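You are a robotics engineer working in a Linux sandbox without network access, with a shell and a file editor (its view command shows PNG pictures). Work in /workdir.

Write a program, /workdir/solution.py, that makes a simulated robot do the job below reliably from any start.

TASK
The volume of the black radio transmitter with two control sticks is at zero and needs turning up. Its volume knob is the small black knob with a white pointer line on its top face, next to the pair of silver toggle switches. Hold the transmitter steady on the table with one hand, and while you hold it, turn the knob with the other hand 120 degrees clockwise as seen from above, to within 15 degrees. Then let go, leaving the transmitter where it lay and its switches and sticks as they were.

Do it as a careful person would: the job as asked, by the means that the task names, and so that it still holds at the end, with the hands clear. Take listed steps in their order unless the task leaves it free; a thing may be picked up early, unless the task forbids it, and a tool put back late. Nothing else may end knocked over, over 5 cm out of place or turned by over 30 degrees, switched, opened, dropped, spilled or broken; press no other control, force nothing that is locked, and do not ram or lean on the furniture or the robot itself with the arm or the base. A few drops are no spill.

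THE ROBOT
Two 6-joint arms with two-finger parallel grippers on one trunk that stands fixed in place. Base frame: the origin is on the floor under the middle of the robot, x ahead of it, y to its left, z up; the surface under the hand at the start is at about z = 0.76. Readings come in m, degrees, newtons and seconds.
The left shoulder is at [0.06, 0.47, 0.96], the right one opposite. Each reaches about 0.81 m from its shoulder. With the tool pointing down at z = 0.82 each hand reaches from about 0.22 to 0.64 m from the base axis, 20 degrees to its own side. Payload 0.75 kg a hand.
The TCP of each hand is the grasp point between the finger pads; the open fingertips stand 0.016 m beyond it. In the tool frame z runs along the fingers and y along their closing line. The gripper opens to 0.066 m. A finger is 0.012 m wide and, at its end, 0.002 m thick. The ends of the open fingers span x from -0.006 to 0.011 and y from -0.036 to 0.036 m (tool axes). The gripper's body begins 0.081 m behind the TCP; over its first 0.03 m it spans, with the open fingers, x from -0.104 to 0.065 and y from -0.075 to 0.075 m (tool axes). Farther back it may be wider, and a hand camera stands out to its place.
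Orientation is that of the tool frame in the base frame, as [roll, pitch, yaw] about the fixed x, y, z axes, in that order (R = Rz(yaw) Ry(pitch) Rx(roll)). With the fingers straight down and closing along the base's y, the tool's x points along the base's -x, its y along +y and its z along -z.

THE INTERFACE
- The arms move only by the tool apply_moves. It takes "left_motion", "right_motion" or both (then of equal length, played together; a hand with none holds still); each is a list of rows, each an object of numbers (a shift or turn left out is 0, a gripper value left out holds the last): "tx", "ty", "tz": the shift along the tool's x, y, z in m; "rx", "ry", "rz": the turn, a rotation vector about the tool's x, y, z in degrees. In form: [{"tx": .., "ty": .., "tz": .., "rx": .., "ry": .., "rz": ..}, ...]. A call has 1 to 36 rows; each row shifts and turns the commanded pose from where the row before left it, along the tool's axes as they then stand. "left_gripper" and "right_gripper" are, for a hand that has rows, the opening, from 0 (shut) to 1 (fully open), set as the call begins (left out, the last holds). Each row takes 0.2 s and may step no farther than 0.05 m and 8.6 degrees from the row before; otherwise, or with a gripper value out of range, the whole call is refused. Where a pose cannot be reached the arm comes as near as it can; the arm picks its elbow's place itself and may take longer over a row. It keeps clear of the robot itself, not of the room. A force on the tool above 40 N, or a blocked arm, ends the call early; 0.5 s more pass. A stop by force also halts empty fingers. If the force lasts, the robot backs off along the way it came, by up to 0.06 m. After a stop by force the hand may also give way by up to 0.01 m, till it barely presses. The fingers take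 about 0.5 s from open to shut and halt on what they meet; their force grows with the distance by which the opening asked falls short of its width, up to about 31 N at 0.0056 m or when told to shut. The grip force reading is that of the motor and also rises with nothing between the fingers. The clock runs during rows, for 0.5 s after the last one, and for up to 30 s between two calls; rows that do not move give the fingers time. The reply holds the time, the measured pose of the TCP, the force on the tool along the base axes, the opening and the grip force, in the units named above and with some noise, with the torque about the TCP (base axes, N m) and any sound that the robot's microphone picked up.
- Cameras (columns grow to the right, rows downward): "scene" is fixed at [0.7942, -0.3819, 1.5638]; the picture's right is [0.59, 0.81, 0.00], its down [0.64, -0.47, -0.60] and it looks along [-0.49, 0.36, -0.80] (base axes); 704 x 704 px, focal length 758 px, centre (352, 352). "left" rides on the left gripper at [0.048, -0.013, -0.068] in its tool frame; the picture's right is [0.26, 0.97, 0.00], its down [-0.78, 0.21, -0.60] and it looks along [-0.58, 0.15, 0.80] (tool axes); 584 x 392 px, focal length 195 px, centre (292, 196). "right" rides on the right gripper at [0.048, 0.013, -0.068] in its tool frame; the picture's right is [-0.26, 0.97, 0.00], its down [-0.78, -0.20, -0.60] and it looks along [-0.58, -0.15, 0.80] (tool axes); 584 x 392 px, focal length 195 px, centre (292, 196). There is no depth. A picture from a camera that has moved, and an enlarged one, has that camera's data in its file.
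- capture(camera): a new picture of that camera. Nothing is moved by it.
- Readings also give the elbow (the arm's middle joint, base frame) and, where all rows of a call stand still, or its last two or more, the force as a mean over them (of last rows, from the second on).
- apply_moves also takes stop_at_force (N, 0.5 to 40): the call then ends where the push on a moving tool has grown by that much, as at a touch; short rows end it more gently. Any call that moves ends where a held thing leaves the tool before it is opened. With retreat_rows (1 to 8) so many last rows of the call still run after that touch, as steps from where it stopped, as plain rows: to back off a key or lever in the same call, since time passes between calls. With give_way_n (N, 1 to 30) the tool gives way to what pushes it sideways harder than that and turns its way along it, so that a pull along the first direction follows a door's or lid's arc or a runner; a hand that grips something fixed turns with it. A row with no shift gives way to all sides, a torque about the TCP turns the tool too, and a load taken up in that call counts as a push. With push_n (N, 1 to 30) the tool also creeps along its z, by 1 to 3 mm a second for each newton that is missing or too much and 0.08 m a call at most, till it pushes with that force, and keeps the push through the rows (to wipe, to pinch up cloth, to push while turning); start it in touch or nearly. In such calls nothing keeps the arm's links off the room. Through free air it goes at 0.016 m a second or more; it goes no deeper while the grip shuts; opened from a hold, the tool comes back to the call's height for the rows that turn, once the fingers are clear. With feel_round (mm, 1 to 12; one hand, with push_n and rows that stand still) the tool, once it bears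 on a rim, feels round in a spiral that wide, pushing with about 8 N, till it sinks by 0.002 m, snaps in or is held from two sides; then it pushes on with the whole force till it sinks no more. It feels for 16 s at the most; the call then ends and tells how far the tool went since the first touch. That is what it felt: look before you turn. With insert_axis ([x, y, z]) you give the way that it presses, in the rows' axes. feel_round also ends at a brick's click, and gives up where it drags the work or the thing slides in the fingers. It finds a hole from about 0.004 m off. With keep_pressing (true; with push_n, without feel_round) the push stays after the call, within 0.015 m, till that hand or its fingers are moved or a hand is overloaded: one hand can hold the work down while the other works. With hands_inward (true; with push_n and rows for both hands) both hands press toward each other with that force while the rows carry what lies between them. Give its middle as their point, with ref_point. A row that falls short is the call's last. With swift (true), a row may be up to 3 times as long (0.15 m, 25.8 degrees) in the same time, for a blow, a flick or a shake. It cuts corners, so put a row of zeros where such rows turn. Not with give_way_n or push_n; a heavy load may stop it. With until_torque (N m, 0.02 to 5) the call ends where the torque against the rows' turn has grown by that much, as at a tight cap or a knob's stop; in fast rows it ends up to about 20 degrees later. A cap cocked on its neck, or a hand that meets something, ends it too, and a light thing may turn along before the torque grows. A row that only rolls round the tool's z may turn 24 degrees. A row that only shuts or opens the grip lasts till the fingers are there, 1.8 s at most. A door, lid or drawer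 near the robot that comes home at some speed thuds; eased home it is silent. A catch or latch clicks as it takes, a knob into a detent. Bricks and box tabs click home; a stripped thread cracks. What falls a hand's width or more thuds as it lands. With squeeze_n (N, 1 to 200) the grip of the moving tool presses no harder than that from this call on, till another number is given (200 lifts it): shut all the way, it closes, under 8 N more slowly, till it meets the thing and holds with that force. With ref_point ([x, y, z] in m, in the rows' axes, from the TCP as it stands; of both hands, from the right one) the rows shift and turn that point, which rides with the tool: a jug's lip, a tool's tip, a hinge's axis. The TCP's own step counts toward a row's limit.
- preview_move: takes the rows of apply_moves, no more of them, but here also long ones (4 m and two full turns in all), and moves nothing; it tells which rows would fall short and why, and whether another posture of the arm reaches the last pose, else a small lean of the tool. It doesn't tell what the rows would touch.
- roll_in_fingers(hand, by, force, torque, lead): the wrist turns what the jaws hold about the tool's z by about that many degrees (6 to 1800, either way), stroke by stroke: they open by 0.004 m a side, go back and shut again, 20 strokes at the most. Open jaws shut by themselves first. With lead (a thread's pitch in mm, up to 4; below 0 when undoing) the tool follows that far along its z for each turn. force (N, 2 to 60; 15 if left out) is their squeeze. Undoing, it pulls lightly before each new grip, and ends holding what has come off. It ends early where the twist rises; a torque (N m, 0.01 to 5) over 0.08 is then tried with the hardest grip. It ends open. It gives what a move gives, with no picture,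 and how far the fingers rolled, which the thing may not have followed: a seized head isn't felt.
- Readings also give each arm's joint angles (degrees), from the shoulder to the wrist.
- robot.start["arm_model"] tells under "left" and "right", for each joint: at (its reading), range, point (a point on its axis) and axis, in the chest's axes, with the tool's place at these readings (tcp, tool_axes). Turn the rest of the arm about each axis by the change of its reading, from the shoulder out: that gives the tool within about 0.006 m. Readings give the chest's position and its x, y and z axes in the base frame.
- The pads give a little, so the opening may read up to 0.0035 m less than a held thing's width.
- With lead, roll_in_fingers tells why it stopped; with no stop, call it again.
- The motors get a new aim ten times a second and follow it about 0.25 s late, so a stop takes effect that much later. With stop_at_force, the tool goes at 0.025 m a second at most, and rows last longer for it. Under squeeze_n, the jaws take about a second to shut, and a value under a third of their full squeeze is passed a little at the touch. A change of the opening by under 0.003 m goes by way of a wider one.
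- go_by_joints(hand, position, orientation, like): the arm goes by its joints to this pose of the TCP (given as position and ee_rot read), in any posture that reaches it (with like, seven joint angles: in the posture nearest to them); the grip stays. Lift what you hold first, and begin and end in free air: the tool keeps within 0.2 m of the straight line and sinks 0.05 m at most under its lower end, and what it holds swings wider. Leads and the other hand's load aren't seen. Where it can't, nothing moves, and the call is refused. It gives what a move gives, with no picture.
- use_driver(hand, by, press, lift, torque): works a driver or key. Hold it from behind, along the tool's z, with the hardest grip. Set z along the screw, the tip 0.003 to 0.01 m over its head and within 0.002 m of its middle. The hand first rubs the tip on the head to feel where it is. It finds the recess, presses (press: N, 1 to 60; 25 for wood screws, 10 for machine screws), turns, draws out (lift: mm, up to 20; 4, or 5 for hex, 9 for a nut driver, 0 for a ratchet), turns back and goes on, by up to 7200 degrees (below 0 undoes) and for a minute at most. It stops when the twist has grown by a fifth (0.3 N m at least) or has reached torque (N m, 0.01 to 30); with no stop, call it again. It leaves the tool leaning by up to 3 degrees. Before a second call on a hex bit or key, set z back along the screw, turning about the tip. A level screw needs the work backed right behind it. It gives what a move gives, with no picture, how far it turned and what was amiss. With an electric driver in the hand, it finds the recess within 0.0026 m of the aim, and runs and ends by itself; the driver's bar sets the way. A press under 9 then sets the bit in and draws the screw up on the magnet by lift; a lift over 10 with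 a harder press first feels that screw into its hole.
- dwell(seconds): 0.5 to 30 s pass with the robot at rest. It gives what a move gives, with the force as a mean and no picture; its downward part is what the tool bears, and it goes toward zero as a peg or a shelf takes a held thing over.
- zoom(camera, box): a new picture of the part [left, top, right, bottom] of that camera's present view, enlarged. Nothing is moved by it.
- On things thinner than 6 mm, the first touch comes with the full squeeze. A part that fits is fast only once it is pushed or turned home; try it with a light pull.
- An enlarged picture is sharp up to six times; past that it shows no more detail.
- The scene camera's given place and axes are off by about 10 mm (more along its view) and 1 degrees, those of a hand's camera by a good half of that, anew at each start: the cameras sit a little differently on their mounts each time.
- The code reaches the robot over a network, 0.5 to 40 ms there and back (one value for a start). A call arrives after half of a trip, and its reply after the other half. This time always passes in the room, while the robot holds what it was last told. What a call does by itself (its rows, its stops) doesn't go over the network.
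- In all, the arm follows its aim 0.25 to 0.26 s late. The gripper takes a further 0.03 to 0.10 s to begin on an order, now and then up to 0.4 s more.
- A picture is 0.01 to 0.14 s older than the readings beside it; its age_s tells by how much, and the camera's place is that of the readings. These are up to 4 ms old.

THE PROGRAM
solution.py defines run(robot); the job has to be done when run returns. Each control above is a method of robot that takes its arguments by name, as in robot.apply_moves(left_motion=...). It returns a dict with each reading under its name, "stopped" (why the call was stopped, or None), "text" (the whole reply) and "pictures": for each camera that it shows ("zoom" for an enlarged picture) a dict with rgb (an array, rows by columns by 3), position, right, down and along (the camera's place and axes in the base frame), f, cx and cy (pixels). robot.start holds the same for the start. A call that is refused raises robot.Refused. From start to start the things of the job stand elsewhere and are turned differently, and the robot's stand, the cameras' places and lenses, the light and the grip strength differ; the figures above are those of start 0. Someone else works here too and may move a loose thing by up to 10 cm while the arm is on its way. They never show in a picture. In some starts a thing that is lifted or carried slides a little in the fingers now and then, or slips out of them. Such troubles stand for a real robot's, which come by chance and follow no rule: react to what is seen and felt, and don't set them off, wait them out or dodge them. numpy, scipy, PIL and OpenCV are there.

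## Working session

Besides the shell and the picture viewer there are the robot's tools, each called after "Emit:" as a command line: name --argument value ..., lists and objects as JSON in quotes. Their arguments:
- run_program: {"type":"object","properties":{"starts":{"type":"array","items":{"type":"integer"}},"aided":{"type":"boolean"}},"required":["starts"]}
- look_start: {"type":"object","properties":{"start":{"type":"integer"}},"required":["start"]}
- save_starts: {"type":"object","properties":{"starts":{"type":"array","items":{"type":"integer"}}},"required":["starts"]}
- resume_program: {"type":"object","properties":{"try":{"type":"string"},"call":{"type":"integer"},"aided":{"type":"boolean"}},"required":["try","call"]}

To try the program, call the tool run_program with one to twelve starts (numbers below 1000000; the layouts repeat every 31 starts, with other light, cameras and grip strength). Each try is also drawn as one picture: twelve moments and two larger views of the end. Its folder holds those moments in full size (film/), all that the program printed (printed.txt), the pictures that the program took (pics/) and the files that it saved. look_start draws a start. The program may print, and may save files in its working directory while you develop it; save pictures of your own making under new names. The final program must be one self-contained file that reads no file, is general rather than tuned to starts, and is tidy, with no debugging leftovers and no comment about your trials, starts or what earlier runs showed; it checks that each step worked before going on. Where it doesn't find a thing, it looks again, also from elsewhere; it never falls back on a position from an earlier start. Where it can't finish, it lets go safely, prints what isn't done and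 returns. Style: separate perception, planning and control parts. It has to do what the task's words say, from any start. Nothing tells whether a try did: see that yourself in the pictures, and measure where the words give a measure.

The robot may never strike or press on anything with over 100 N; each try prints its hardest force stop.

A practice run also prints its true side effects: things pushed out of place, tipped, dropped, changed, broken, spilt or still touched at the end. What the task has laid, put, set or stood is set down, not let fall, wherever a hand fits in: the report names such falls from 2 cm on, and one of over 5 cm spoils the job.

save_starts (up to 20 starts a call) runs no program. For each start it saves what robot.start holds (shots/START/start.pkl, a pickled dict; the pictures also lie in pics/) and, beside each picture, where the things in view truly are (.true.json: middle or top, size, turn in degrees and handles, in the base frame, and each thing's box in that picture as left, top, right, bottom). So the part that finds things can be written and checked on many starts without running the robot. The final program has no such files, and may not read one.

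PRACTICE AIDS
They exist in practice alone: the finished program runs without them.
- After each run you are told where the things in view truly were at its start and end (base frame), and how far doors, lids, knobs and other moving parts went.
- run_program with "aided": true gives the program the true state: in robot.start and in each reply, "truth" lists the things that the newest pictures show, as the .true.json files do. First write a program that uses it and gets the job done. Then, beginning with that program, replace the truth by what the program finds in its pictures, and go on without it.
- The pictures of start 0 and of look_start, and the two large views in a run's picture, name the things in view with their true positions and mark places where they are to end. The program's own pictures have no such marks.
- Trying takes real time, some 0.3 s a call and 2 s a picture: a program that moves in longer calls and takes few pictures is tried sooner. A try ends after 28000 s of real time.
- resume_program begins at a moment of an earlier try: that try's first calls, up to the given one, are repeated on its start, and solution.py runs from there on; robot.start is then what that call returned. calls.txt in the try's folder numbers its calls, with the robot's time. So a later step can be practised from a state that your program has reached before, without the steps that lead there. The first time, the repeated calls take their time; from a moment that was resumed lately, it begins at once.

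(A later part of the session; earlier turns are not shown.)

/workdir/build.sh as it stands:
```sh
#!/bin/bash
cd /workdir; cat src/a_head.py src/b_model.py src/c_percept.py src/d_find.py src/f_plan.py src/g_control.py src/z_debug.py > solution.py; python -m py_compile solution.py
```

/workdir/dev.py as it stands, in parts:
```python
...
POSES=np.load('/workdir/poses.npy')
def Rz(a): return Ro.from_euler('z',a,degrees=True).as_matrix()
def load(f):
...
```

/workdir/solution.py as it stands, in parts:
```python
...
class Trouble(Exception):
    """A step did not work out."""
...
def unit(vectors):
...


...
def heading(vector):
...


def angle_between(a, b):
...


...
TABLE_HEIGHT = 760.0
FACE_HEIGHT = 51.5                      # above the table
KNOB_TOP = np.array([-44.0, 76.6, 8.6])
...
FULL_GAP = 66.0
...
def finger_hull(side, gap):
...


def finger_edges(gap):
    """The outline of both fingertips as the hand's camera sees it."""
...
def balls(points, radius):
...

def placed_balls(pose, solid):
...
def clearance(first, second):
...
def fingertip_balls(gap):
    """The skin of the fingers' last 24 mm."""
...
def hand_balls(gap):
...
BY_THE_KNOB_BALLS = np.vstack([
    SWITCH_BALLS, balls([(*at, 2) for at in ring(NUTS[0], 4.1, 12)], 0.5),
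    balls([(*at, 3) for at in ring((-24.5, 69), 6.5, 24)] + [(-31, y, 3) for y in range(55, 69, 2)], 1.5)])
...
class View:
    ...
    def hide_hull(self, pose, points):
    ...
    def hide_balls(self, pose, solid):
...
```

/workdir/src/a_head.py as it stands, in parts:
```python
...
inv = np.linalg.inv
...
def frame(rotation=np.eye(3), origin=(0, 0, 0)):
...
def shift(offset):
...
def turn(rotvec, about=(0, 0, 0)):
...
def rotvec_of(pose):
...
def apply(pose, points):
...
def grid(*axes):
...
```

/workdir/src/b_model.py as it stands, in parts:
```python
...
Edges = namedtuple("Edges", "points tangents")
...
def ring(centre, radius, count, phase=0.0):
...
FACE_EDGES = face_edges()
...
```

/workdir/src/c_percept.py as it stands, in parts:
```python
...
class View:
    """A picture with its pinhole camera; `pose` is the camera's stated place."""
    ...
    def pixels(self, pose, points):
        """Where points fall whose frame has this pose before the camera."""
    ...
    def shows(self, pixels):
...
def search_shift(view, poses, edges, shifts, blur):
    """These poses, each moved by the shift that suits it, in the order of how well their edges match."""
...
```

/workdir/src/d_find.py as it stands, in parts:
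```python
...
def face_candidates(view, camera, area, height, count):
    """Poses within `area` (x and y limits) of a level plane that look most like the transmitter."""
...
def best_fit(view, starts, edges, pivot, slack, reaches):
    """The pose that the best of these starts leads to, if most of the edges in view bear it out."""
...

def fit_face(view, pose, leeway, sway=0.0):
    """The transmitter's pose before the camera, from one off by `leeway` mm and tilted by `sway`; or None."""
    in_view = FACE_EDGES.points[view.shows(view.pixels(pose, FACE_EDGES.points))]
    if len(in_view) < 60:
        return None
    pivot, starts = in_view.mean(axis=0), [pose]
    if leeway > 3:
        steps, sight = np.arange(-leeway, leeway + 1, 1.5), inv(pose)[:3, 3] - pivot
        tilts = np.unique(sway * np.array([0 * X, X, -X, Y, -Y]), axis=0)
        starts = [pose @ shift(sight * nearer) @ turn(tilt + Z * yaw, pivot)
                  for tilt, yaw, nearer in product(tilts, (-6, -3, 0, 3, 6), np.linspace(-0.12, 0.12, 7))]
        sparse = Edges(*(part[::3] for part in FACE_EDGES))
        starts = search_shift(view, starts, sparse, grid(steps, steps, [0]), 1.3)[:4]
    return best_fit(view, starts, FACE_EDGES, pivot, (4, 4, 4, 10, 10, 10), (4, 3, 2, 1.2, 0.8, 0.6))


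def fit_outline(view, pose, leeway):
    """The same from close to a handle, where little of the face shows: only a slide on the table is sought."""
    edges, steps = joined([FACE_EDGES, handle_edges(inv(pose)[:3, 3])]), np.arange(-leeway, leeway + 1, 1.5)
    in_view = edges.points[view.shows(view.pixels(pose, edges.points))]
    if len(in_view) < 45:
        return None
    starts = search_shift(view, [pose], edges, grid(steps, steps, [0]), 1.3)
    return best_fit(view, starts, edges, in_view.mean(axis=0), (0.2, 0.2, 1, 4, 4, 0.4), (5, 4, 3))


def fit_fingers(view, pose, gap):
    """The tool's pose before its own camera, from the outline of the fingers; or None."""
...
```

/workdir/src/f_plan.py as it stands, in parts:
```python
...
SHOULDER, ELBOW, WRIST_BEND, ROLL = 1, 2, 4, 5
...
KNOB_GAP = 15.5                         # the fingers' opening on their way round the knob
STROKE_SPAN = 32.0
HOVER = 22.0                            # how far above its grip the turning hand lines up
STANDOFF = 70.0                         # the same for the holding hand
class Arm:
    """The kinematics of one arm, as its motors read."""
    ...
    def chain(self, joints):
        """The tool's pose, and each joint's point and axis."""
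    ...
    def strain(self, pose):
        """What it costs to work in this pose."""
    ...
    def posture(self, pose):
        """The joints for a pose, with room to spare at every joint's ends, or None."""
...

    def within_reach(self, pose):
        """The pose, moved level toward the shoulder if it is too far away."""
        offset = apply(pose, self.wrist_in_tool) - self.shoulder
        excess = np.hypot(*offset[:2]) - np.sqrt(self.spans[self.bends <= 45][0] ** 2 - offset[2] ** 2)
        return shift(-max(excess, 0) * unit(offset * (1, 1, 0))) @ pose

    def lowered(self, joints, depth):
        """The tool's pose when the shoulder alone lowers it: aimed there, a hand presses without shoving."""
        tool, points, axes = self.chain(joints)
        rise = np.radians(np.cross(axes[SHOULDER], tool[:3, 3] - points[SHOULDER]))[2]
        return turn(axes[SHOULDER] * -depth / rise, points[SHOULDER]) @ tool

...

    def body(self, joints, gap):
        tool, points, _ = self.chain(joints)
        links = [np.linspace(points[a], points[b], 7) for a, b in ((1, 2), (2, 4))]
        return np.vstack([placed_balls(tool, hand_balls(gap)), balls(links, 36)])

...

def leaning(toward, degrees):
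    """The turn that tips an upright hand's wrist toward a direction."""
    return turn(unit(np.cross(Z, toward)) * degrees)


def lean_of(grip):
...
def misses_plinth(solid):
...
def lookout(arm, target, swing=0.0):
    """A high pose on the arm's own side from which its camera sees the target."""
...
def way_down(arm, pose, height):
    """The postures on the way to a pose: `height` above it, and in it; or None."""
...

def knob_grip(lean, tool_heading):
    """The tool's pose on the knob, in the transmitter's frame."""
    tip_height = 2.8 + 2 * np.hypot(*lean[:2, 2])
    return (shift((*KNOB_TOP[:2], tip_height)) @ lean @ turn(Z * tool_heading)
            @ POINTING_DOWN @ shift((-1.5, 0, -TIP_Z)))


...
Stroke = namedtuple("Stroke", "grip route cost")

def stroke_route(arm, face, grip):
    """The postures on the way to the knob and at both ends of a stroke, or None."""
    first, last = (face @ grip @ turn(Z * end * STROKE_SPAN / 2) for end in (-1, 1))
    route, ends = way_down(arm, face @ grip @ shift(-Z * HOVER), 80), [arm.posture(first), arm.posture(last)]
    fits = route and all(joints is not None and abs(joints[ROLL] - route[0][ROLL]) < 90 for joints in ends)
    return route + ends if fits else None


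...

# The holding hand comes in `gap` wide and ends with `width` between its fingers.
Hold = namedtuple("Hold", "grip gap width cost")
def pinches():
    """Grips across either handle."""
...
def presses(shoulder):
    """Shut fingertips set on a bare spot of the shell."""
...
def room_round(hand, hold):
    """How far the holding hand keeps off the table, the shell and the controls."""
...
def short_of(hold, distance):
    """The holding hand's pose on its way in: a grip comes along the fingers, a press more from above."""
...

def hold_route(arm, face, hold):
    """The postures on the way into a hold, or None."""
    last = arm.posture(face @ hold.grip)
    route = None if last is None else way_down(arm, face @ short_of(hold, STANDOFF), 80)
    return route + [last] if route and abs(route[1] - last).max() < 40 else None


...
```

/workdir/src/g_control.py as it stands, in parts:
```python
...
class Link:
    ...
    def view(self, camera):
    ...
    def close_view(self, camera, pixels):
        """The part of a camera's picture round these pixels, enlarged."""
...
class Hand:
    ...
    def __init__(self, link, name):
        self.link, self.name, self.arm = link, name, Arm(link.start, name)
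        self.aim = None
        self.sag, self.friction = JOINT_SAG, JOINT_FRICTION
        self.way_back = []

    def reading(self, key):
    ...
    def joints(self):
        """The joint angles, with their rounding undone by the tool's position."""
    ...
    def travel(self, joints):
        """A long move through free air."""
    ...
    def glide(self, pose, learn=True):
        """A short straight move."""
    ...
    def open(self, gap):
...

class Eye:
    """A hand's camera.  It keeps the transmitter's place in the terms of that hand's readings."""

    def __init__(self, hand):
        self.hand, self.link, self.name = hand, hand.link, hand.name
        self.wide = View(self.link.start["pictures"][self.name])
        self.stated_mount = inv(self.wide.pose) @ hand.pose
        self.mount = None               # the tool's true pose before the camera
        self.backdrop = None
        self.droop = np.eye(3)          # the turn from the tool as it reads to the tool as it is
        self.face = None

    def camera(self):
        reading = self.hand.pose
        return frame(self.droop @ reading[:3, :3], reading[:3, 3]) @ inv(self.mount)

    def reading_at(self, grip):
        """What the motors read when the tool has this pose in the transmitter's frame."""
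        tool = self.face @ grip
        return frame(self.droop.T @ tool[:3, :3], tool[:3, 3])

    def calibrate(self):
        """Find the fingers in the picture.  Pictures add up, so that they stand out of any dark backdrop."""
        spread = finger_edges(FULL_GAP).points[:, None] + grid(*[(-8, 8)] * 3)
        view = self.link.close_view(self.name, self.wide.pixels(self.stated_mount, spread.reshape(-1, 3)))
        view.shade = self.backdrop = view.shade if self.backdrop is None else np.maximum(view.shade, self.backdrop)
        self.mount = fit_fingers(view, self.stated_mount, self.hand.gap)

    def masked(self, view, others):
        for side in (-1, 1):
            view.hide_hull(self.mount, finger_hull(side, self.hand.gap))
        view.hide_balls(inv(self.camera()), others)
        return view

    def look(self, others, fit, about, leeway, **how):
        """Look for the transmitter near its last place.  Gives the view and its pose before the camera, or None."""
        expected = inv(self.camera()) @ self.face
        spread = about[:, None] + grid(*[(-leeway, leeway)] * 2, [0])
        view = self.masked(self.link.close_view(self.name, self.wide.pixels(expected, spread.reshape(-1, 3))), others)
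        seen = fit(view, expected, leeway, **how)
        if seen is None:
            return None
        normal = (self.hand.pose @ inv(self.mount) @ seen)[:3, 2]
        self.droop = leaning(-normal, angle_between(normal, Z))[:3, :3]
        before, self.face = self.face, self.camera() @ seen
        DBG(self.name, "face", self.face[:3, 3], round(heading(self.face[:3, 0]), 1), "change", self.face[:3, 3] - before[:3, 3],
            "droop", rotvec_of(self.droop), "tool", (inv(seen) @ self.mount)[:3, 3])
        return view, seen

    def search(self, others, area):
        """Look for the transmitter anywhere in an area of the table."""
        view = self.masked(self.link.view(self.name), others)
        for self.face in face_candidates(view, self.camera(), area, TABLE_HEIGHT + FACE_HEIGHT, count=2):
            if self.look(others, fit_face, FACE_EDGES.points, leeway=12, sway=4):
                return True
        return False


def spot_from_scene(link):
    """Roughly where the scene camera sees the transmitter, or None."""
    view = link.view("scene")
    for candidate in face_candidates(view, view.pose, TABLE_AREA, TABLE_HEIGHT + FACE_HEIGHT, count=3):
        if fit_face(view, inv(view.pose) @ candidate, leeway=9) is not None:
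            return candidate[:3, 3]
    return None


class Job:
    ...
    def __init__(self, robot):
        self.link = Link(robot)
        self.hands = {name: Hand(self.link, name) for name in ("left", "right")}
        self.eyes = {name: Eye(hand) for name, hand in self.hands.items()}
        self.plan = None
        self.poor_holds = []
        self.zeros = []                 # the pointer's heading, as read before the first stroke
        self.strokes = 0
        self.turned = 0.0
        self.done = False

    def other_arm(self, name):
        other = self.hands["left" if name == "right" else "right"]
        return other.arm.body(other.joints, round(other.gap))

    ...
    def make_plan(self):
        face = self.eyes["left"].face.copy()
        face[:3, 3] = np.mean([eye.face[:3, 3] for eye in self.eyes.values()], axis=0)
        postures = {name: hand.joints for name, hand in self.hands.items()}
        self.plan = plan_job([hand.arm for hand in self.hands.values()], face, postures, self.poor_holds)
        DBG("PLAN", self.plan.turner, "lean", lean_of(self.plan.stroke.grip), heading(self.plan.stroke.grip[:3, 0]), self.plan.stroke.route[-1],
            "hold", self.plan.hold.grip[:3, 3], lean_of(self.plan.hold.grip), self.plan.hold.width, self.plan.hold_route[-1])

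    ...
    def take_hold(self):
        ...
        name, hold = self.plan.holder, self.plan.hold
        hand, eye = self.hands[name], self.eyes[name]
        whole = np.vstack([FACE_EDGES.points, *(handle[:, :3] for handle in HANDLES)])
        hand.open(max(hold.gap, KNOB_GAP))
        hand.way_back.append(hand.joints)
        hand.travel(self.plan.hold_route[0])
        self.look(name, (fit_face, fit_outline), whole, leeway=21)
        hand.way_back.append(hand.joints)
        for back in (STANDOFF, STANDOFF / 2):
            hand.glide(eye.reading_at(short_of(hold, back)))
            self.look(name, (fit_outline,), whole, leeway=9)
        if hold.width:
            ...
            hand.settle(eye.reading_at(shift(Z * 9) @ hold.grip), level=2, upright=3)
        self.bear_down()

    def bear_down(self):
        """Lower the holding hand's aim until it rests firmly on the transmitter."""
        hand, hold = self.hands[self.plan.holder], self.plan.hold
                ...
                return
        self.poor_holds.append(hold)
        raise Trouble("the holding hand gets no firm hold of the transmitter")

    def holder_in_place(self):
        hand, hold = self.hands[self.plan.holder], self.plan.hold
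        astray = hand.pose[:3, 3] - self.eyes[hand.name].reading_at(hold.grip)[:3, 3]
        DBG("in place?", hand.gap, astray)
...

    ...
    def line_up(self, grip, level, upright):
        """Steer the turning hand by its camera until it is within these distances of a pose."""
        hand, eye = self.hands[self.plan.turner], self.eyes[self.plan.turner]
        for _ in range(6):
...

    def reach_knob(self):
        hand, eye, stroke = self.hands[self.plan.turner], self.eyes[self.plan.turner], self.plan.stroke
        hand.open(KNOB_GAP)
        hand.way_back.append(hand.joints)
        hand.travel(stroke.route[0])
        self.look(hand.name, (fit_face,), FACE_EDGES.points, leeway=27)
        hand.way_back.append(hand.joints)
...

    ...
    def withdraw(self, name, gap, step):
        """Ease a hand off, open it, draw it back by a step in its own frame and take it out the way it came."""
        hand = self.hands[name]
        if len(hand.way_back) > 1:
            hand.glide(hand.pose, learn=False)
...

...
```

View /workdir/m1.png

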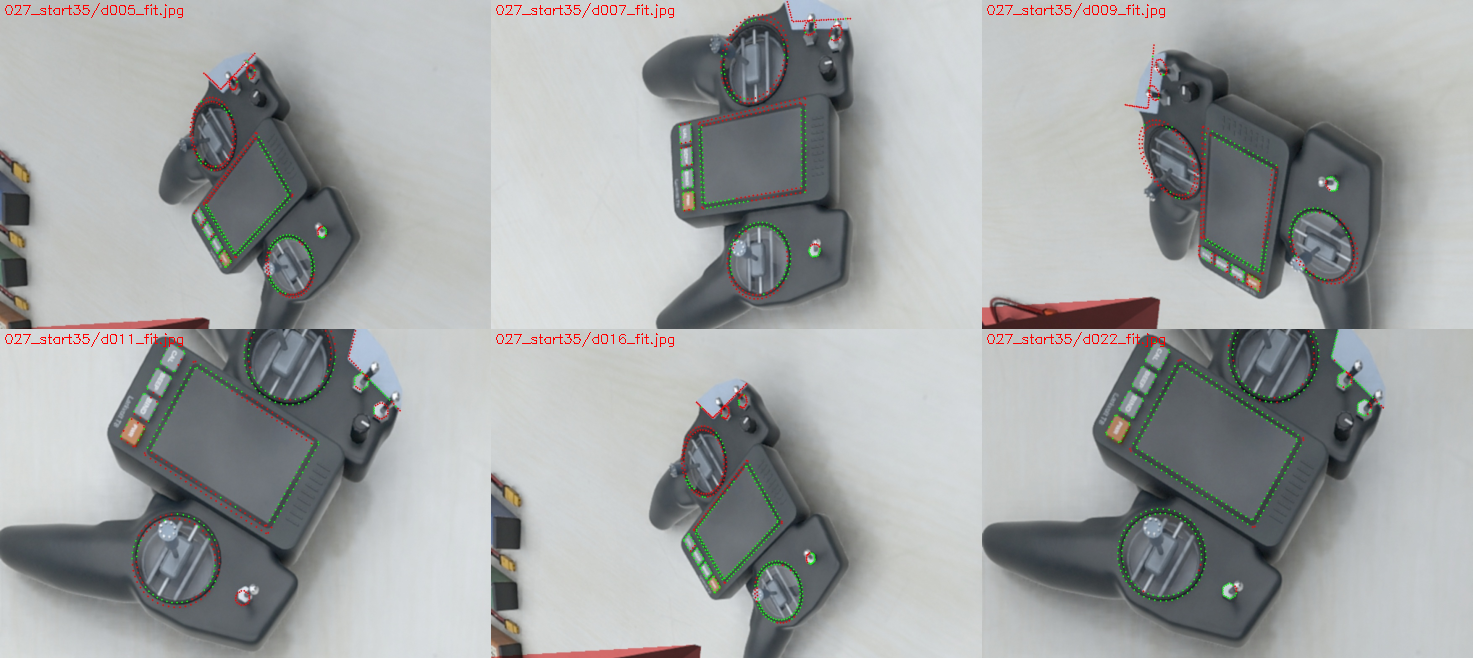

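```bash
cd /workdir && cat dev.py | head -30; cat runs/027_start35/calls.txt | head -14; cat runs/027_start35/pics/010_zoom.json 2>/dev/null | head -c 600; ls runs/027_start35/pics | head -30 | tr '\n' ' '
```

```text
import json, numpy as np, cv2, glob, pickle, os
from scipy.spatial.transform import Rotation as Ro
np.set_printoptions(precision=2,suppress=True,linewidth=170)
POSES=np.load('/workdir/poses.npy')
def Rz(a): return Ro.from_euler('z',a,degrees=True).as_matrix()
def load(f):
    p=json.load(open(f[:-4]+'.json')); p={k:np.array(v) if isinstance(v,list) else v for k,v in p.items()}
    p['rgb']=cv2.imread(f)[...,::-1].copy(); p['file']=f
    return p
def cam_of(p,start):
    """R,t: transmitter mm -> camera mm (face at z=0 <-> 0.812)"""
    x,y,a=POSES[start%31]
    C=np.array([p['right'],p['down'],p['along']]); u,_,v=np.linalg.svd(C); C=u@v
    return C@Rz(a), C@(np.array([x,y,0.812])-p['position'])*1000
def pr(p,R,t,X):
    Y=np.asarray(X,float)@R.T+t
    return Y[...,:2]/Y[...,2:]*p['f']+[p['cx']-.5,p['cy']-.5]
def rect(p,R,t,x0,x1,y0,y1,s,z=0,gam=0.6,grid=10):
    xs=x0+(np.arange(int((x1-x0)*s)))/s; ys=y1-(np.arange(int((y1-y0)*s)))/s
    X,Y=np.meshgrid(xs,ys); uv=pr(p,R,t,np.dstack([X,Y,X*0+z])).astype(np.float32)
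    im=cv2.remap(p['rgb'],uv[...,0],uv[...,1],cv2.INTER_CUBIC)
    im=(255*(im/255.)**gam).astype(np.uint8)
    if grid:
        for x in range(int(np.ceil(x0/grid))*grid,int(x1),grid):
            for y in range(int(np.ceil(y0/grid))*grid,int(y1),grid):
                cv2.drawMarker(im,(int(round((x-x0)*s)),int(round((y1-y)*s))),(0,255,0),0,5)
            cv2.putText(im,str(x),(int((x-x0)*s)-10,12),0,0.4,(255,0,0),1)
        for y in range(int(np.ceil(y0/grid))*grid,int(y1),grid):
            cv2.putText(im,str(y),(0,int((y1-y)*s)+4),0,0.4,(255,0,0),1)
    return im
1 1.2 s apply_moves
2 1.3 s zoom
3 3.0 s apply_moves
4 3.0 s zoom
5 3.4 s capture
6 9.7 s go_by_joints
7 10.9 s go_by_joints
8 10.9 s zoom
9 11.4 s capture
10 13.4 s zoom
11 15.6 s zoom
12 17.9 s go_by_joints
13 17.9 s capture
14 21.7 s zoom
000_left.json 000_left.png 000_right.json 000_right.png 000_scene.json 000_scene.png 002_zoom.json 002_zoom.png 004_zoom.json 004_zoom.png 005_scene.json 005_scene.png 009_zoom.json 009_zoom.png 010_left.json 010_left.png 011_zoom.json 011_zoom.png 012_zoom.json 012_zoom.png 015_left.json 015_left.png 016_zoom.json 016_zoom.png 018_zoom.json 018_zoom.png 021_left.json 021_left.png 022_zoom.json 022_zoom.png 
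```

```bash
cd /workdir && cat > t_search.py <<'E'
from dev import *
import time,sys
src=sys.argv[1]; part=int(sys.argv[2]); big=float(sys.argv[3])
exec(''.join(open(f'{src}/{f}.py').read() for f in('a_head','b_model','c_percept','d_find')))
def DBG(*a,**k): pass
rng=np.random.default_rng(part)
res=[]
for d in sorted(glob.glob('runs/02[67]_*'))[part::2]:
    n=int(d.split('start')[1]); P=POSES[n%31]; TX=frame(Rz(P[2]),[P[0]*1000,P[1]*1000,811.5])
    fs=sorted(glob.glob(d+'/pics/*.png'))
    for name in('left','right'):
        k=[i for i,f in enumerate(fs) if f.endswith(name+'.png') and '000_' not in f][0]
        wide,zoom=View(load(fs[k])),View(load(fs[k+1]))
        area=[(at-140,at+140) for at in TX[:2,3]]
        true=None
        for c in face_candidates(wide,wide.pose,area,811.5,2):
            for t in (0*X,5*X,-5*X,5*Y,-5*Y):
                if true is None: true=fit_face(zoom,inv(wide.pose)@c@turn(t),12,4)
        if true is None: print(d,name,'no truth'); continue
        cam=TX@inv(true)
        for rep in range(2):
            a=rng.uniform(0,6.28); tilt=big*np.array([np.cos(a),np.sin(a),rng.normal()*.4])
            bad=shift(rng.normal(size=3)*(10,10,8))@turn(tilt,cam[:3,3])@cam
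            t0=time.time(); ok=0
            cs=face_candidates(wide,bad,area,811.5,2)
            near=[np.linalg.norm(wide.pixels(inv(bad)@c,[0,20,0])-wide.pixels(true,[0,20,0]))<12 for c in cs]
            for c in cs[:1]:
                s=fit_face(zoom,inv(bad)@c,12,SWAY if 'SWAY' in dir() else 4)
                if s is not None: ok=1 if np.linalg.norm((inv(s)@true)[:3,3])<4 else -1
            res.append((any(near[:1]),ok==1,ok==-1,time.time()-t0))
print(src,big,len(res),'near/ok/wrong/time',np.mean(res,axis=0))
E
rm -rf srcB && cp -r src srcB && python - <<'E'
s=open('srcB/d_find.py').read()
old=s[s.index('def fit_face('):s.index('def fit_outline(')]
new='''SWAY=10
def guesses_round(pose, pivot, sway):
    """Poses that look much like this one before the camera, were the camera tilted by up to `sway`."""
    sight = inv(pose)[:3, 3] - pivot
    tilts = np.unique(np.vstack([(0, 0), ring((0, 0), sway / 2, 6), ring((0, 0), sway, 12)]), axis=0)
    for tilt, yaw, nearer in product(tilts, (-6, -3, 0, 3, 6), np.linspace(-0.08, 0.08, 5)):
        tilted = turn((*tilt, yaw), pivot)
        yield pose @ shift(sight * (nearer + 1 - sight[2] / (sight @ tilted[:3, 2]))) @ tilted


def fit_face(view, pose, leeway, sway=0.0):
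    """The transmitter's pose before the camera, from one off by `leeway` mm and tilted by `sway`; or None."""
    in_view = FACE_EDGES.points[view.shows(view.pixels(pose, FACE_EDGES.points))]
    if len(in_view) < 60:
        return None
    pivot, steps = in_view.mean(axis=0), np.arange(-leeway, leeway + 1, 1.5)
    sparse = Edges(*(part[::3] for part in FACE_EDGES))
    starts = search_shift(view, list(guesses_round(pose, pivot, sway)), sparse, grid(steps, steps, [0]), 1.3)[:4]
    return best_fit(view, starts, FACE_EDGES, pivot, (4, 4, 4, 10, 10, 10), (4, 3, 2, 1.2, 0.8, 0.6))


'''
open('srcB/d_find.py','w').write(s.replace(old,new))
E
export OMP_NUM_THREADS=1; time (python t_search.py src 0 9 & python t_search.py srcB 0 9; wait)
```

```text
runs/026_start63 right no truth
src 9.0 38 near/ok/wrong/time [0.87 0.63 0.   3.51]
runs/026_start63 right no truth
srcB 9.0 38 near/ok/wrong/time [0.84 0.71 0.   5.92]
real	6m7.326s
user	9m30.175s
sys	0m4.333s
```

```bash
cd /workdir && cat > t_cache.py <<'E'
from dev import *
import time,sys
part=int(sys.argv[1])
exec(''.join(open(f'src/{f}.py').read() for f in('a_head','b_model','c_percept','d_find')))
def DBG(*a,**k): pass
rng=np.random.default_rng(part)
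res=[]
for d in sorted(glob.glob('runs/02[67]_*'))[part::2]:
    n=int(d.split('start')[1]); P=POSES[n%31]; TX=frame(Rz(P[2]),[P[0]*1000,P[1]*1000,811.5])
    fs=sorted(glob.glob(d+'/pics/*.png'))
    for name in('left','right'):
        k=[i for i,f in enumerate(fs) if f.endswith(name+'.png') and '000_' not in f][0]
        wide,zoom=View(load(fs[k])),View(load(fs[k+1]))
        area=[(at-140,at+140) for at in TX[:2,3]]
        true=None
        for c in face_candidates(wide,wide.pose,area,811.5,1):
            for t in (0*X,5*X,-5*X,5*Y,-5*Y):
                if true is None: true=fit_face(zoom,inv(wide.pose)@c@turn(t),12,4)
        if true is None: continue
        cam=TX@inv(true)
        for big in (5,9,9):
            a=rng.uniform(0,6.28); tilt=big*np.array([np.cos(a),np.sin(a),rng.normal()*.4])
            bad=shift(rng.normal(size=3)*(10,10,8))@turn(tilt,cam[:3,3])@cam
            res.append(dict(wide=fs[k],zoom=fs[k+1],true=true,bad=bad,big=big,area=area,cs=[inv(bad)@c for c in face_candidates(wide,bad,area,811.5,2)]))
pickle.dump(res,open(f'cache{part}.pkl','wb'))
E
export OMP_NUM_THREADS=1; time (python t_cache.py 0 & python t_cache.py 1; wait)
cat > t_c2.py <<'E'
from dev import *
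exec(''.join(open(f'src/{f}.py').read() for f in('a_head','b_model','c_percept','d_find')))
R=pickle.load(open('cache0.pkl','rb'))+pickle.load(open('cache1.pkl','rb'))
piv=FACE_EDGES.points.mean(axis=0)
out=[]
for r in R:
    best=None
    for k,c in enumerate(r['cs']):
        t=r['true']; pc,pt=apply(c,piv),apply(t,piv)
        # true pivot's ray on the candidate's plane
        ci=inv(c); o=ci[:3,3]; dr=ci[:3,:3]@pt; hit=o+dr*(piv[2]-o[2])/dr[2]
        e=(k,*(hit-piv)[:2],*rotvec_of(inv(c)@t),100*(1-np.linalg.norm(pt)/np.linalg.norm(apply(c,hit))))
        if best is None or np.hypot(*e[1:3])<np.hypot(*best[1:3]): best=e
    out.append((r['big'],*(best if best else [9]*7)))
out=np.array(out)
for big in(5,9):
    o=out[out[:,0]==big]; good=(np.hypot(o[:,2],o[:,3])<40)&(abs(o[:,6])<30)&(o[:,1]<9)
    print(big,len(o),good.mean(),(o[good,1]>0).sum()); print(np.percentile(abs(o[good][:,2:]),[50,90,100],axis=0)); print(o[~good].round())
E
python t_c2.py
```

```text
5 35 1.0 3
[[ 1.59  2.66  3.45  3.62  1.73  6.5 ]
 [ 4.9   7.2   4.94  4.94  4.57 11.17]
 [ 9.26 12.23  5.    5.   10.18 14.08]]
[]
9 70 0.8 8
[[ 2.84  5.32  6.55  6.17  3.71  8.61]
 [12.78 11.15  8.82  8.76  7.56 16.72]
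 [30.68 14.3   8.98  8.99 11.51 20.34]]
[[   9.    0.    3.   -7.   -5.    9.  100.  -11.]
 [   9.    0.  185.  -69.   11.    6. -152.  -18.]
 [   9.    0.  -23.   -2.    5.  -11.  138.  -18.]
 [   9.    0.   14.    2.   14.    0. -177.  -10.]
 [   9.    1.   15.    2.    8.  -10.  162.   13.]
 [   9.    1.   17.   -2.   12.    7. -174.  -18.]
 [   9.    0.    3.    3.    7.    6.   40.  -15.]
 [   9.    1.   10.    8.    7.    5.   30.  -11.]
 [   9.    0.   22.    0.   11.    7. -169.  -12.]
 [   9.    0.  194.  -93.   12.    5. -165.  -12.]
 [   9.    1.   12.    0.    9.  -10. -171.  -12.]
 [   9.    1.  -29.   49.  -11.    3.  129.   12.]
 [   9.    0.   10.    5.    9.    1.   34.  -17.]
 [   9.    0.   22.   -1.   -5.  -13.  177.   -8.]]
real	2m52.332s
user	5m28.237s
sys	0m2.513s
```

```bash
cd /workdir && rm -rf srcB && python - <<'E'
s=open('src/f_plan.py').read()

old=s[s.index('    def within_reach(self, pose):'):s.index('    def lowered(')]
new='''    def within_reach(self, pose, bend=45.0):
        """The pose, moved level toward the shoulder if the elbow would be straighter than `bend`."""
        offset = apply(pose, self.wrist_in_tool) - self.shoulder
        excess = np.hypot(*offset[:2]) - np.sqrt(self.spans[self.bends <= bend][0] ** 2 - offset[2] ** 2)
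        return shift(-max(excess, 0) * unit(offset * (1, 1, 0))) @ pose

'''
s=s.replace(old,new)

old=s[s.index('    def body(self, joints, gap):'):s.index('def leaning(')]
new='''
class Site:
    """An arm and the transmitter, whose place is kept in the terms of that arm's readings."""

    def __init__(self, arm):
        self.arm, self.name = arm, arm.name
        self.face = np.eye(4)
        self.droop = np.eye(3)          # the turn from the tool as it reads to the tool as it is

    def shoulder(self):
        return apply(inv(self.face), self.arm.shoulder)

    def true_pose(self, reading):
        return frame(self.droop @ reading[:3, :3], reading[:3, 3])

    def reading_at(self, grip):
        """What the motors read when the tool has this pose in the transmitter's frame."""
        tool = self.face @ grip
        return frame(self.droop.T @ tool[:3, :3], tool[:3, 3])

    def body(self, joints, gap):
        tool, points, _ = self.arm.chain(joints)
        links = [np.linspace(points[a], points[b], 7) for a, b in ((1, 2), (2, 4))]
        return np.vstack([placed_balls(self.true_pose(tool), hand_balls(gap)), balls(links, 36)])

    def swept(self, route, gap):
        """The arm's body all along a route of postures, in the transmitter's frame."""
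        between = [joints for a, b in zip(route, route[1:]) for joints in np.linspace(a, b, 5)[1:]]
        return placed_balls(inv(self.face), np.vstack([self.body(joints, gap) for joints in (route[0], *between)]))


'''
s=s.replace(old,new)

old=s[s.index('def stroke_route('):s.index('# The holding hand comes in')]
new='''def stroke_route(site, grip):
    """The postures on the way to the knob and at both ends of a stroke, or None."""
    route = way_down(site.arm, site.reading_at(grip @ shift(-Z * HOVER)), 80)
    ends = [site.arm.posture(site.reading_at(grip @ turn(Z * end * STROKE_SPAN / 2))) for end in (-1, 1)]
    fits = route and all(joints is not None and abs(joints[ROLL] - route[0][ROLL]) < 90 for joints in ends)
    return route + ends if fits else None


def knob_leans(site):
    """Leans of the hand that bring the knob within the arm's reach, each with its cost, the cheapest first."""
    toward = site.shoulder() - KNOB_TOP
    leans = [(np.eye(4), 0.0)] + [(leaning(apply(turn(Z * swerve), toward), degrees), degrees ** 2 / 25)
                                  for degrees in range(4, 41, 4) for swerve in (0, -25, 25, -50, 50)]
    costed = [(lean, cost + site.arm.strain(site.reading_at(knob_grip(lean, heading(toward))))) for lean, cost in leans]
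    return sorted(costed, key=lambda entry: entry[1])


def stroke_options(site, headings):
    """Ever better strokes about one of these headings that keep off the switches."""
    fingers, limit = fingertip_balls(KNOB_GAP), np.inf
    for lean, lean_cost in knob_leans(site):
        if lean_cost >= limit:
            break
        grips = [knob_grip(lean, tool_heading) for tool_heading in headings]
        rooms = np.array([clearance(placed_balls(grip, fingers), BY_THE_KNOB_BALLS) for grip in grips])
        askew = np.degrees([grip[2, 1] for grip in grips])
        costs = np.where(rooms > 2, lean_cost + askew ** 2 / 8 + 8 * np.maximum(4.5 - rooms, 0), np.inf)
        span = round(STROKE_SPAN / (headings[1] - headings[0])) + 1
        costs = ndimage.maximum_filter1d(costs, span, mode="constant", cval=np.inf)
        for at in np.argsort(costs):
            route = stroke_route(site, grips[at]) if costs[at] < limit else None
            if route:
                limit = costs[at]
                yield Stroke(grips[at], route, limit)


def best_strokes(site, failures):
    """The best stroke for the camera on either side of the knob; from the switches' side it sees less."""
    for middle, surcharge in ((-17, 0), (163, 6)):
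        for grip, route, cost in list(stroke_options(site, middle + np.arange(-56, 41, 4)))[-1:]:
            yield Stroke(grip, route, cost + surcharge + distrust(grip, failures))


'''
s=s.replace(old,new)

s=s.replace('''def knob_grip(lean, tool_heading):''','''def distrust(grip, failures):
    """The cost of a grip for being like those that have failed."""
    probe = (50, 0, -150)
    return 20 * sum(np.linalg.norm(apply(grip, probe) - apply(failed, probe)) < 50 for failed in failures)


def knob_grip(lean, tool_heading):''')

old=s[s.index('def hold_route('):]
new='''def hold_route(site, hold):
    """The postures on the way into a hold, or None."""
    last = site.arm.posture(site.reading_at(hold.grip))
    route = None if last is None else way_down(site.arm, site.reading_at(short_of(hold, STANDOFF)), 80)
    return route + [last] if route and abs(route[1] - last).max() < 40 else None


Plan = namedtuple("Plan", "turner holder stroke hold hold_route cost")


def plans_with(stroke, turner, holder, postures, failures, limit):
    """Ever better plans that use this stroke and cost less than `limit`."""
    waiting = turner.swept([postures[turner.name]], FULL_GAP)
    turning = turner.swept([postures[turner.name], *stroke.route], KNOB_GAP)
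    for hold in sorted([*pinches(), *presses(holder.shoulder())], key=lambda hold: hold.cost):
        cost = stroke.cost + hold.cost + holder.arm.strain(holder.reading_at(hold.grip)) / 3
        cost += distrust(hold.grip, failures)
        if cost >= limit:
            continue
        hand = placed_balls(hold.grip, hand_balls(hold.gap))
        room, apart = room_round(hand, hold), clearance(turning, hand)
        cost += 2 * max(0, 11 - room) + max(0, 50 - apart) / 2
        if room < 5 or apart < 15 or cost >= limit or not misses_plinth(placed_balls(holder.face, hand)):
            continue
        route = hold_route(holder, hold)
        if (route and clearance(turning, holder.swept(route[-1:], hold.gap)) > 15
                and clearance(waiting, holder.swept([postures[holder.name], *route], hold.gap)) > 25):
            limit = cost
            yield Plan(turner.name, holder.name, stroke, hold, route, cost)


def plan_job(sites, postures, failures):
    """Which hand turns and which holds, and how, starting from these postures and shunning these failed grips."""
    choices = [(stroke, *pair) for pair in (sites, sites[::-1]) for stroke in best_strokes(pair[0], failures)]
    plans = []
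    for stroke, turner, holder in sorted(choices, key=lambda choice: choice[0].cost):
        limit = plans[-1].cost if plans else np.inf
        if stroke.cost < limit:
            plans += plans_with(stroke, turner, holder, postures, failures, limit)
    if not plans:
        raise Trouble("the hands cannot reach both the knob and a place to hold the transmitter")
    return plans[-1]


'''
s=s.replace(old,new)
open('src/f_plan.py','w').write(s)

s=open('src/g_control.py').read()
s=s.replace('''        self.link, self.name, self.arm = link, name, Arm(link.start, name)
''','''        self.link, self.name, self.arm = link, name, Arm(link.start, name)
        self.site = Site(self.arm)
''')
old=s[s.index('class Eye:'):s.index('def spot_from_scene(')]
new='''class Eye:
    """A hand's camera.  It keeps that hand's site up to date."""

    def __init__(self, hand):
        self.hand, self.link, self.name, self.site = hand, hand.link, hand.name, hand.site
        self.wide = View(self.link.start["pictures"][self.name])
        self.stated_mount = inv(self.wide.pose) @ hand.pose
        self.mount = None               # the tool's true pose before the camera
        self.backdrop = None

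    def camera(self):
        return self.site.true_pose(self.hand.pose) @ inv(self.mount)

    def calibrate(self):
        """Find the fingers in the picture.  Pictures add up, so that they stand out of any dark backdrop."""
        spread = finger_edges(FULL_GAP).points[:, None] + grid(*[(-8, 8)] * 3)
        view = self.link.close_view(self.name, self.wide.pixels(self.stated_mount, spread.reshape(-1, 3)))
        view.shade = self.backdrop = view.shade if self.backdrop is None else np.maximum(view.shade, self.backdrop)
        self.mount = fit_fingers(view, self.stated_mount, self.hand.gap)

    def masked(self, view, others):
        for side in (-1, 1):
            view.hide_hull(self.mount, finger_hull(side, self.hand.gap))
        view.hide_balls(inv(self.camera()), others)
        return view

    def look(self, others, fit, about, leeway):
        """Look for the transmitter near its last place.  Gives the view and its pose before the camera, or None."""
        expected = inv(self.camera()) @ self.site.face
        spread = about[:, None] + grid(*[(-leeway, leeway)] * 2, [0])
        view = self.masked(self.link.close_view(self.name, self.wide.pixels(expected, spread.reshape(-1, 3))), others)
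        seen = fit(view, expected, leeway)
        if seen is None:
            return None
        normal = (self.hand.pose @ inv(self.mount) @ seen)[:3, 2]
        self.site.droop = leaning(-normal, angle_between(normal, Z))[:3, :3]
        DBG(self.name, "face", (self.camera() @ seen)[:3, 3], round(heading((self.camera() @ seen)[:3, 0]), 1), "change", (self.camera() @ seen - self.site.face)[:3, 3],
            "droop", rotvec_of(self.site.droop), "tool", (inv(seen) @ self.mount)[:3, 3])
        self.site.face = self.camera() @ seen
        return view, seen

    def search(self, others, area):
        """Look for the transmitter anywhere in an area of the table; if need be, as if the hand were tilted."""
        view, known = self.masked(self.link.view(self.name), others), self.site.droop
        for tilt in [(0, 0), *ring((0, 0), 7, 6)[[0, 3, 1, 4, 2, 5]]]:
            self.site.droop = turn((*tilt, 0))[:3, :3] @ known
            for self.site.face in face_candidates(view, self.camera(), area, TABLE_HEIGHT + FACE_HEIGHT, count=2):
                if self.look(others, fit_tilted_face, FACE_EDGES.points, leeway=12):
                    return True
        self.site.droop = known
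        return False


'''
s=s.replace(old,new)
s=s.replace("        self.poor_holds = []\n","        self.failures = []              # the grips that were tried and have not worked\n")
s=s.replace("other.arm.body(other.joints, round(other.gap))","other.site.body(other.joints, round(other.gap))")
old=s[s.index('        face = self.eyes["left"].face.copy()'):s.index('        DBG("PLAN"')]
new='''        postures = {name: hand.joints for name, hand in self.hands.items()}
        self.plan = plan_job([hand.site for hand in self.hands.values()], postures, self.failures)
'''
s=s.replace(old,new)
s=s.replace('''        hand, eye = self.hands[name], self.eyes[name]
        whole =''','''        hand = self.hands[name]
        whole =''')
s=s.replace('''        hand.open(max(hold.gap, KNOB_GAP))
''','''        self.failures.append(hold.grip)
        hand.open(max(hold.gap, KNOB_GAP))
''')
s=s.replace("hand.glide(eye.reading_at(short_of(hold, back)))","hand.glide(hand.arm.within_reach(hand.site.reading_at(short_of(hold, back)), bend=30))")
s=s.replace('''        self.bear_down()

    def bear_down''','''        self.bear_down()
        self.failures.pop()

    def bear_down''')
s=s.replace("        self.poor_holds.append(hold)\n","")
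s=s.replace("self.eyes[hand.name].reading_at(","hand.site.reading_at(")
s=s.replace("eye.reading_at(","hand.site.reading_at(")
s=s.replace("hand, eye = self.hands[self.plan.turner], self.eyes[self.plan.turner]","hand = self.hands[self.plan.turner]")
s=s.replace("hand, eye, stroke = self.hands[self.plan.turner], self.eyes[self.plan.turner], self.plan.stroke","hand, stroke = self.hands[self.plan.turner], self.plan.stroke")
s=s.replace('''        hand.open(KNOB_GAP)
        hand.way_back.append(hand.joints)
        hand.travel(stroke.route[0])
        self.look(hand.name, (fit_face,), FACE_EDGES.points, leeway=27)''','''        self.failures.append(stroke.grip)
        hand.open(KNOB_GAP)
        hand.way_back.append(hand.joints)
        hand.travel(stroke.route[0])
        self.look(hand.name, (fit_face, fit_tilted_face), FACE_EDGES.points, leeway=33)''')
s=s.replace("self.look(name, (fit_face, fit_outline), whole, leeway=21)","self.look(name, (fit_face, fit_tilted_face, fit_outline), whole, leeway=27)")
open('src/g_control.py','w').write(s)

s=open('src/d_find.py').read()
old=s[s.index('def fit_face('):s.index('def fit_outline(')]
new='''def fit_face(view, pose, leeway, tilts=((0, 0),)):
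    """The transmitter's pose before the camera, from one that is off by up to `leeway` mm; or None."""
    in_view = FACE_EDGES.points[view.shows(view.pixels(pose, FACE_EDGES.points))]
    if len(in_view) < 60:
        return None
    pivot, steps = in_view.mean(axis=0), np.arange(-leeway, leeway + 1, 1.5)
    sight, sparse = inv(pose)[:3, 3] - pivot, Edges(*(part[::3] for part in FACE_EDGES))
    guesses = [pose @ shift(sight * nearer) @ turn((*tilt, yaw), pivot)
               for tilt, yaw, nearer in product(tilts, (-6, -3, 0, 3, 6), np.linspace(-0.12, 0.12, 7))]
    starts = search_shift(view, guesses, sparse, grid(steps, steps, [0]), 1.3)[:4]
    return best_fit(view, starts, FACE_EDGES, pivot, (4, 4, 4, 10, 10, 10), (4, 3, 2, 1.2, 0.8, 0.6))


def fit_tilted_face(view, pose, leeway):
    """The same where the camera's tilt is not well known."""
    return fit_face(view, pose, leeway, tilts=[(0, 0), *ring((0, 0), 4, 4)])


'''
s=s.replace(old,new)
open('src/d_find.py','w').write(s)
E
./build.sh; python -m pyflakes solution.py 2>/dev/null | head; cat > t_plan.py <<'E'
from dev import *
import time,sys
exec(''.join(open(f'src/{f}.py').read() for f in('a_head','b_model','f_plan')))
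for i in map(int,sys.argv[1:]):
    s=pickle.load(open(f'shots/{i}/start.pkl','rb')); sites=[Site(Arm(s,h)) for h in('left','right')]
    P=POSES[i%31]; TX=frame(Rz(P[2]),[P[0]*1000,P[1]*1000,811.5]); t=time.time()
    for a in sites: a.face=TX
    post={a.name:a.arm.posture(lookout(a.arm,TX[:3,3])) for a in sites}
    fails=[]
    for rep in range(int(os.environ.get('REPS',1))):
        try: p=plan_job(sites,post,fails)
        except Trouble as e: print(i,e); continue
        a=sites[p.turner=='right']; b=sites[p.turner!='right']; g=p.hold.grip
        room=clearance(a.swept([post[a.name],*p.stroke.route],KNOB_GAP),b.swept(p.hold_route[-1:],p.hold.gap))
        k=p.stroke.grip; fails.append(k if os.environ.get('WHAT')=='stroke' else g)
        print(i,round(P[2]),p.turner[0],'lean',round(lean_of(k)),'ask',round(np.degrees(k[2,1])),'hd',round(heading(k[:3,0])),'elb',round(p.stroke.route[-1][2]),'c',round(p.stroke.cost),'| hold',g[:3,3].round(),'lean',round(lean_of(g)),'w',p.hold.width,'c',round(p.cost-p.stroke.cost),'elb',round(p.hold_route[-1][2]),round(p.hold_route[1][2]),'apart',round(room),'room',round(room_round(placed_balls(g,hand_balls(p.hold.gap)),p.hold)),round(time.time()-t),flush=True)
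E
export OMP_NUM_THREADS=1; REPS=3 python t_plan.py 4 15 12 & WHAT=stroke REPS=3 python t_plan.py 2 9 > p2.txt; wait; cat p2.txt
```

```text
4 61 l lean 4 ask 4 hd -17 elb 57 c 3 | hold [-88. -63. -25.] lean 0 w 29.0 c 7 elb 50 46 apart 39 room 11 3
4 61 l lean 4 ask 4 hd -17 elb 57 c 3 | hold [-89. -66. -27.] lean 20 w 29.0 c 9 elb 42 33 apart 53 room 10 5
4 61 l lean 4 ask 4 hd -17 elb 57 c 3 | hold [-89. -58. -26.] lean 41 w 31.0 c 16 elb 52 47 apart 74 room 8 10
15 73 l lean 0 ask 0 hd -17 elb 106 c 1 | hold [-97. -51.  -5.] lean 50 w 0.0 c 47 elb 52 62 apart 59 room 28 3
15 73 l lean 0 ask 0 hd -17 elb 106 c 1 | hold [-97. -51.  -5.] lean 50 w 0.0 c 47 elb 51 62 apart 57 room 36 5
15 73 l lean 0 ask 0 hd -17 elb 106 c 1 | hold [-98. -54.  -7.] lean 60 w 0.0 c 50 elb 58 71 apart 67 room 24 8
12 99 r lean 0 ask 0 hd -17 elb 69 c 1 | hold [ 88. -63. -25.] lean 0 w 29.0 c 0 elb 58 54 apart 62 room 11 2
12 99 r lean 0 ask 0 hd -17 elb 69 c 1 | hold [ 88. -56. -24.] lean 22 w 31.0 c 11 elb 58 54 apart 84 room 9 5
12 99 r lean 0 ask 0 hd -17 elb 69 c 1 | hold [ 87. -59. -25.] lean 10 w 29.0 c 11 elb 50 42 apart 35 room 11 8
2 115 r lean 0 ask 0 hd -17 elb 66 c 1 | hold [ 88. -63. -25.] lean 0 w 29.0 c 0 elb 89 86 apart 62 room 11 6
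2 115 r lean 0 ask 0 hd -17 elb 66 c 21 | hold [ 88. -63. -25.] lean 0 w 29.0 c 0 elb 89 86 apart 62 room 11 12
2 115 r lean 0 ask 0 hd 163 elb 65 c 21 | hold [ 89. -65. -26.] lean 10 w 29.0 c 2 elb 86 83 apart 53 room 11 15
9 148 r lean 28 ask 24 hd -26 elb 44 c 132 | hold [ 88. -63. -25.] lean 0 w 29.0 c 0 elb 109 106 apart 97 room 11 6
9 148 r lean 28 ask -25 hd 161 elb 43 c 142 | hold [ 88. -63. -25.] lean 0 w 29.0 c 0 elb 109 106 apart 94 room 11 12
9 148 r lean 28 ask 24 hd -26 elb 44 c 152 | hold [ 88. -63. -25.] lean 0 w 29.0 c 0 elb 109 106 apart 97 room 11 18
```

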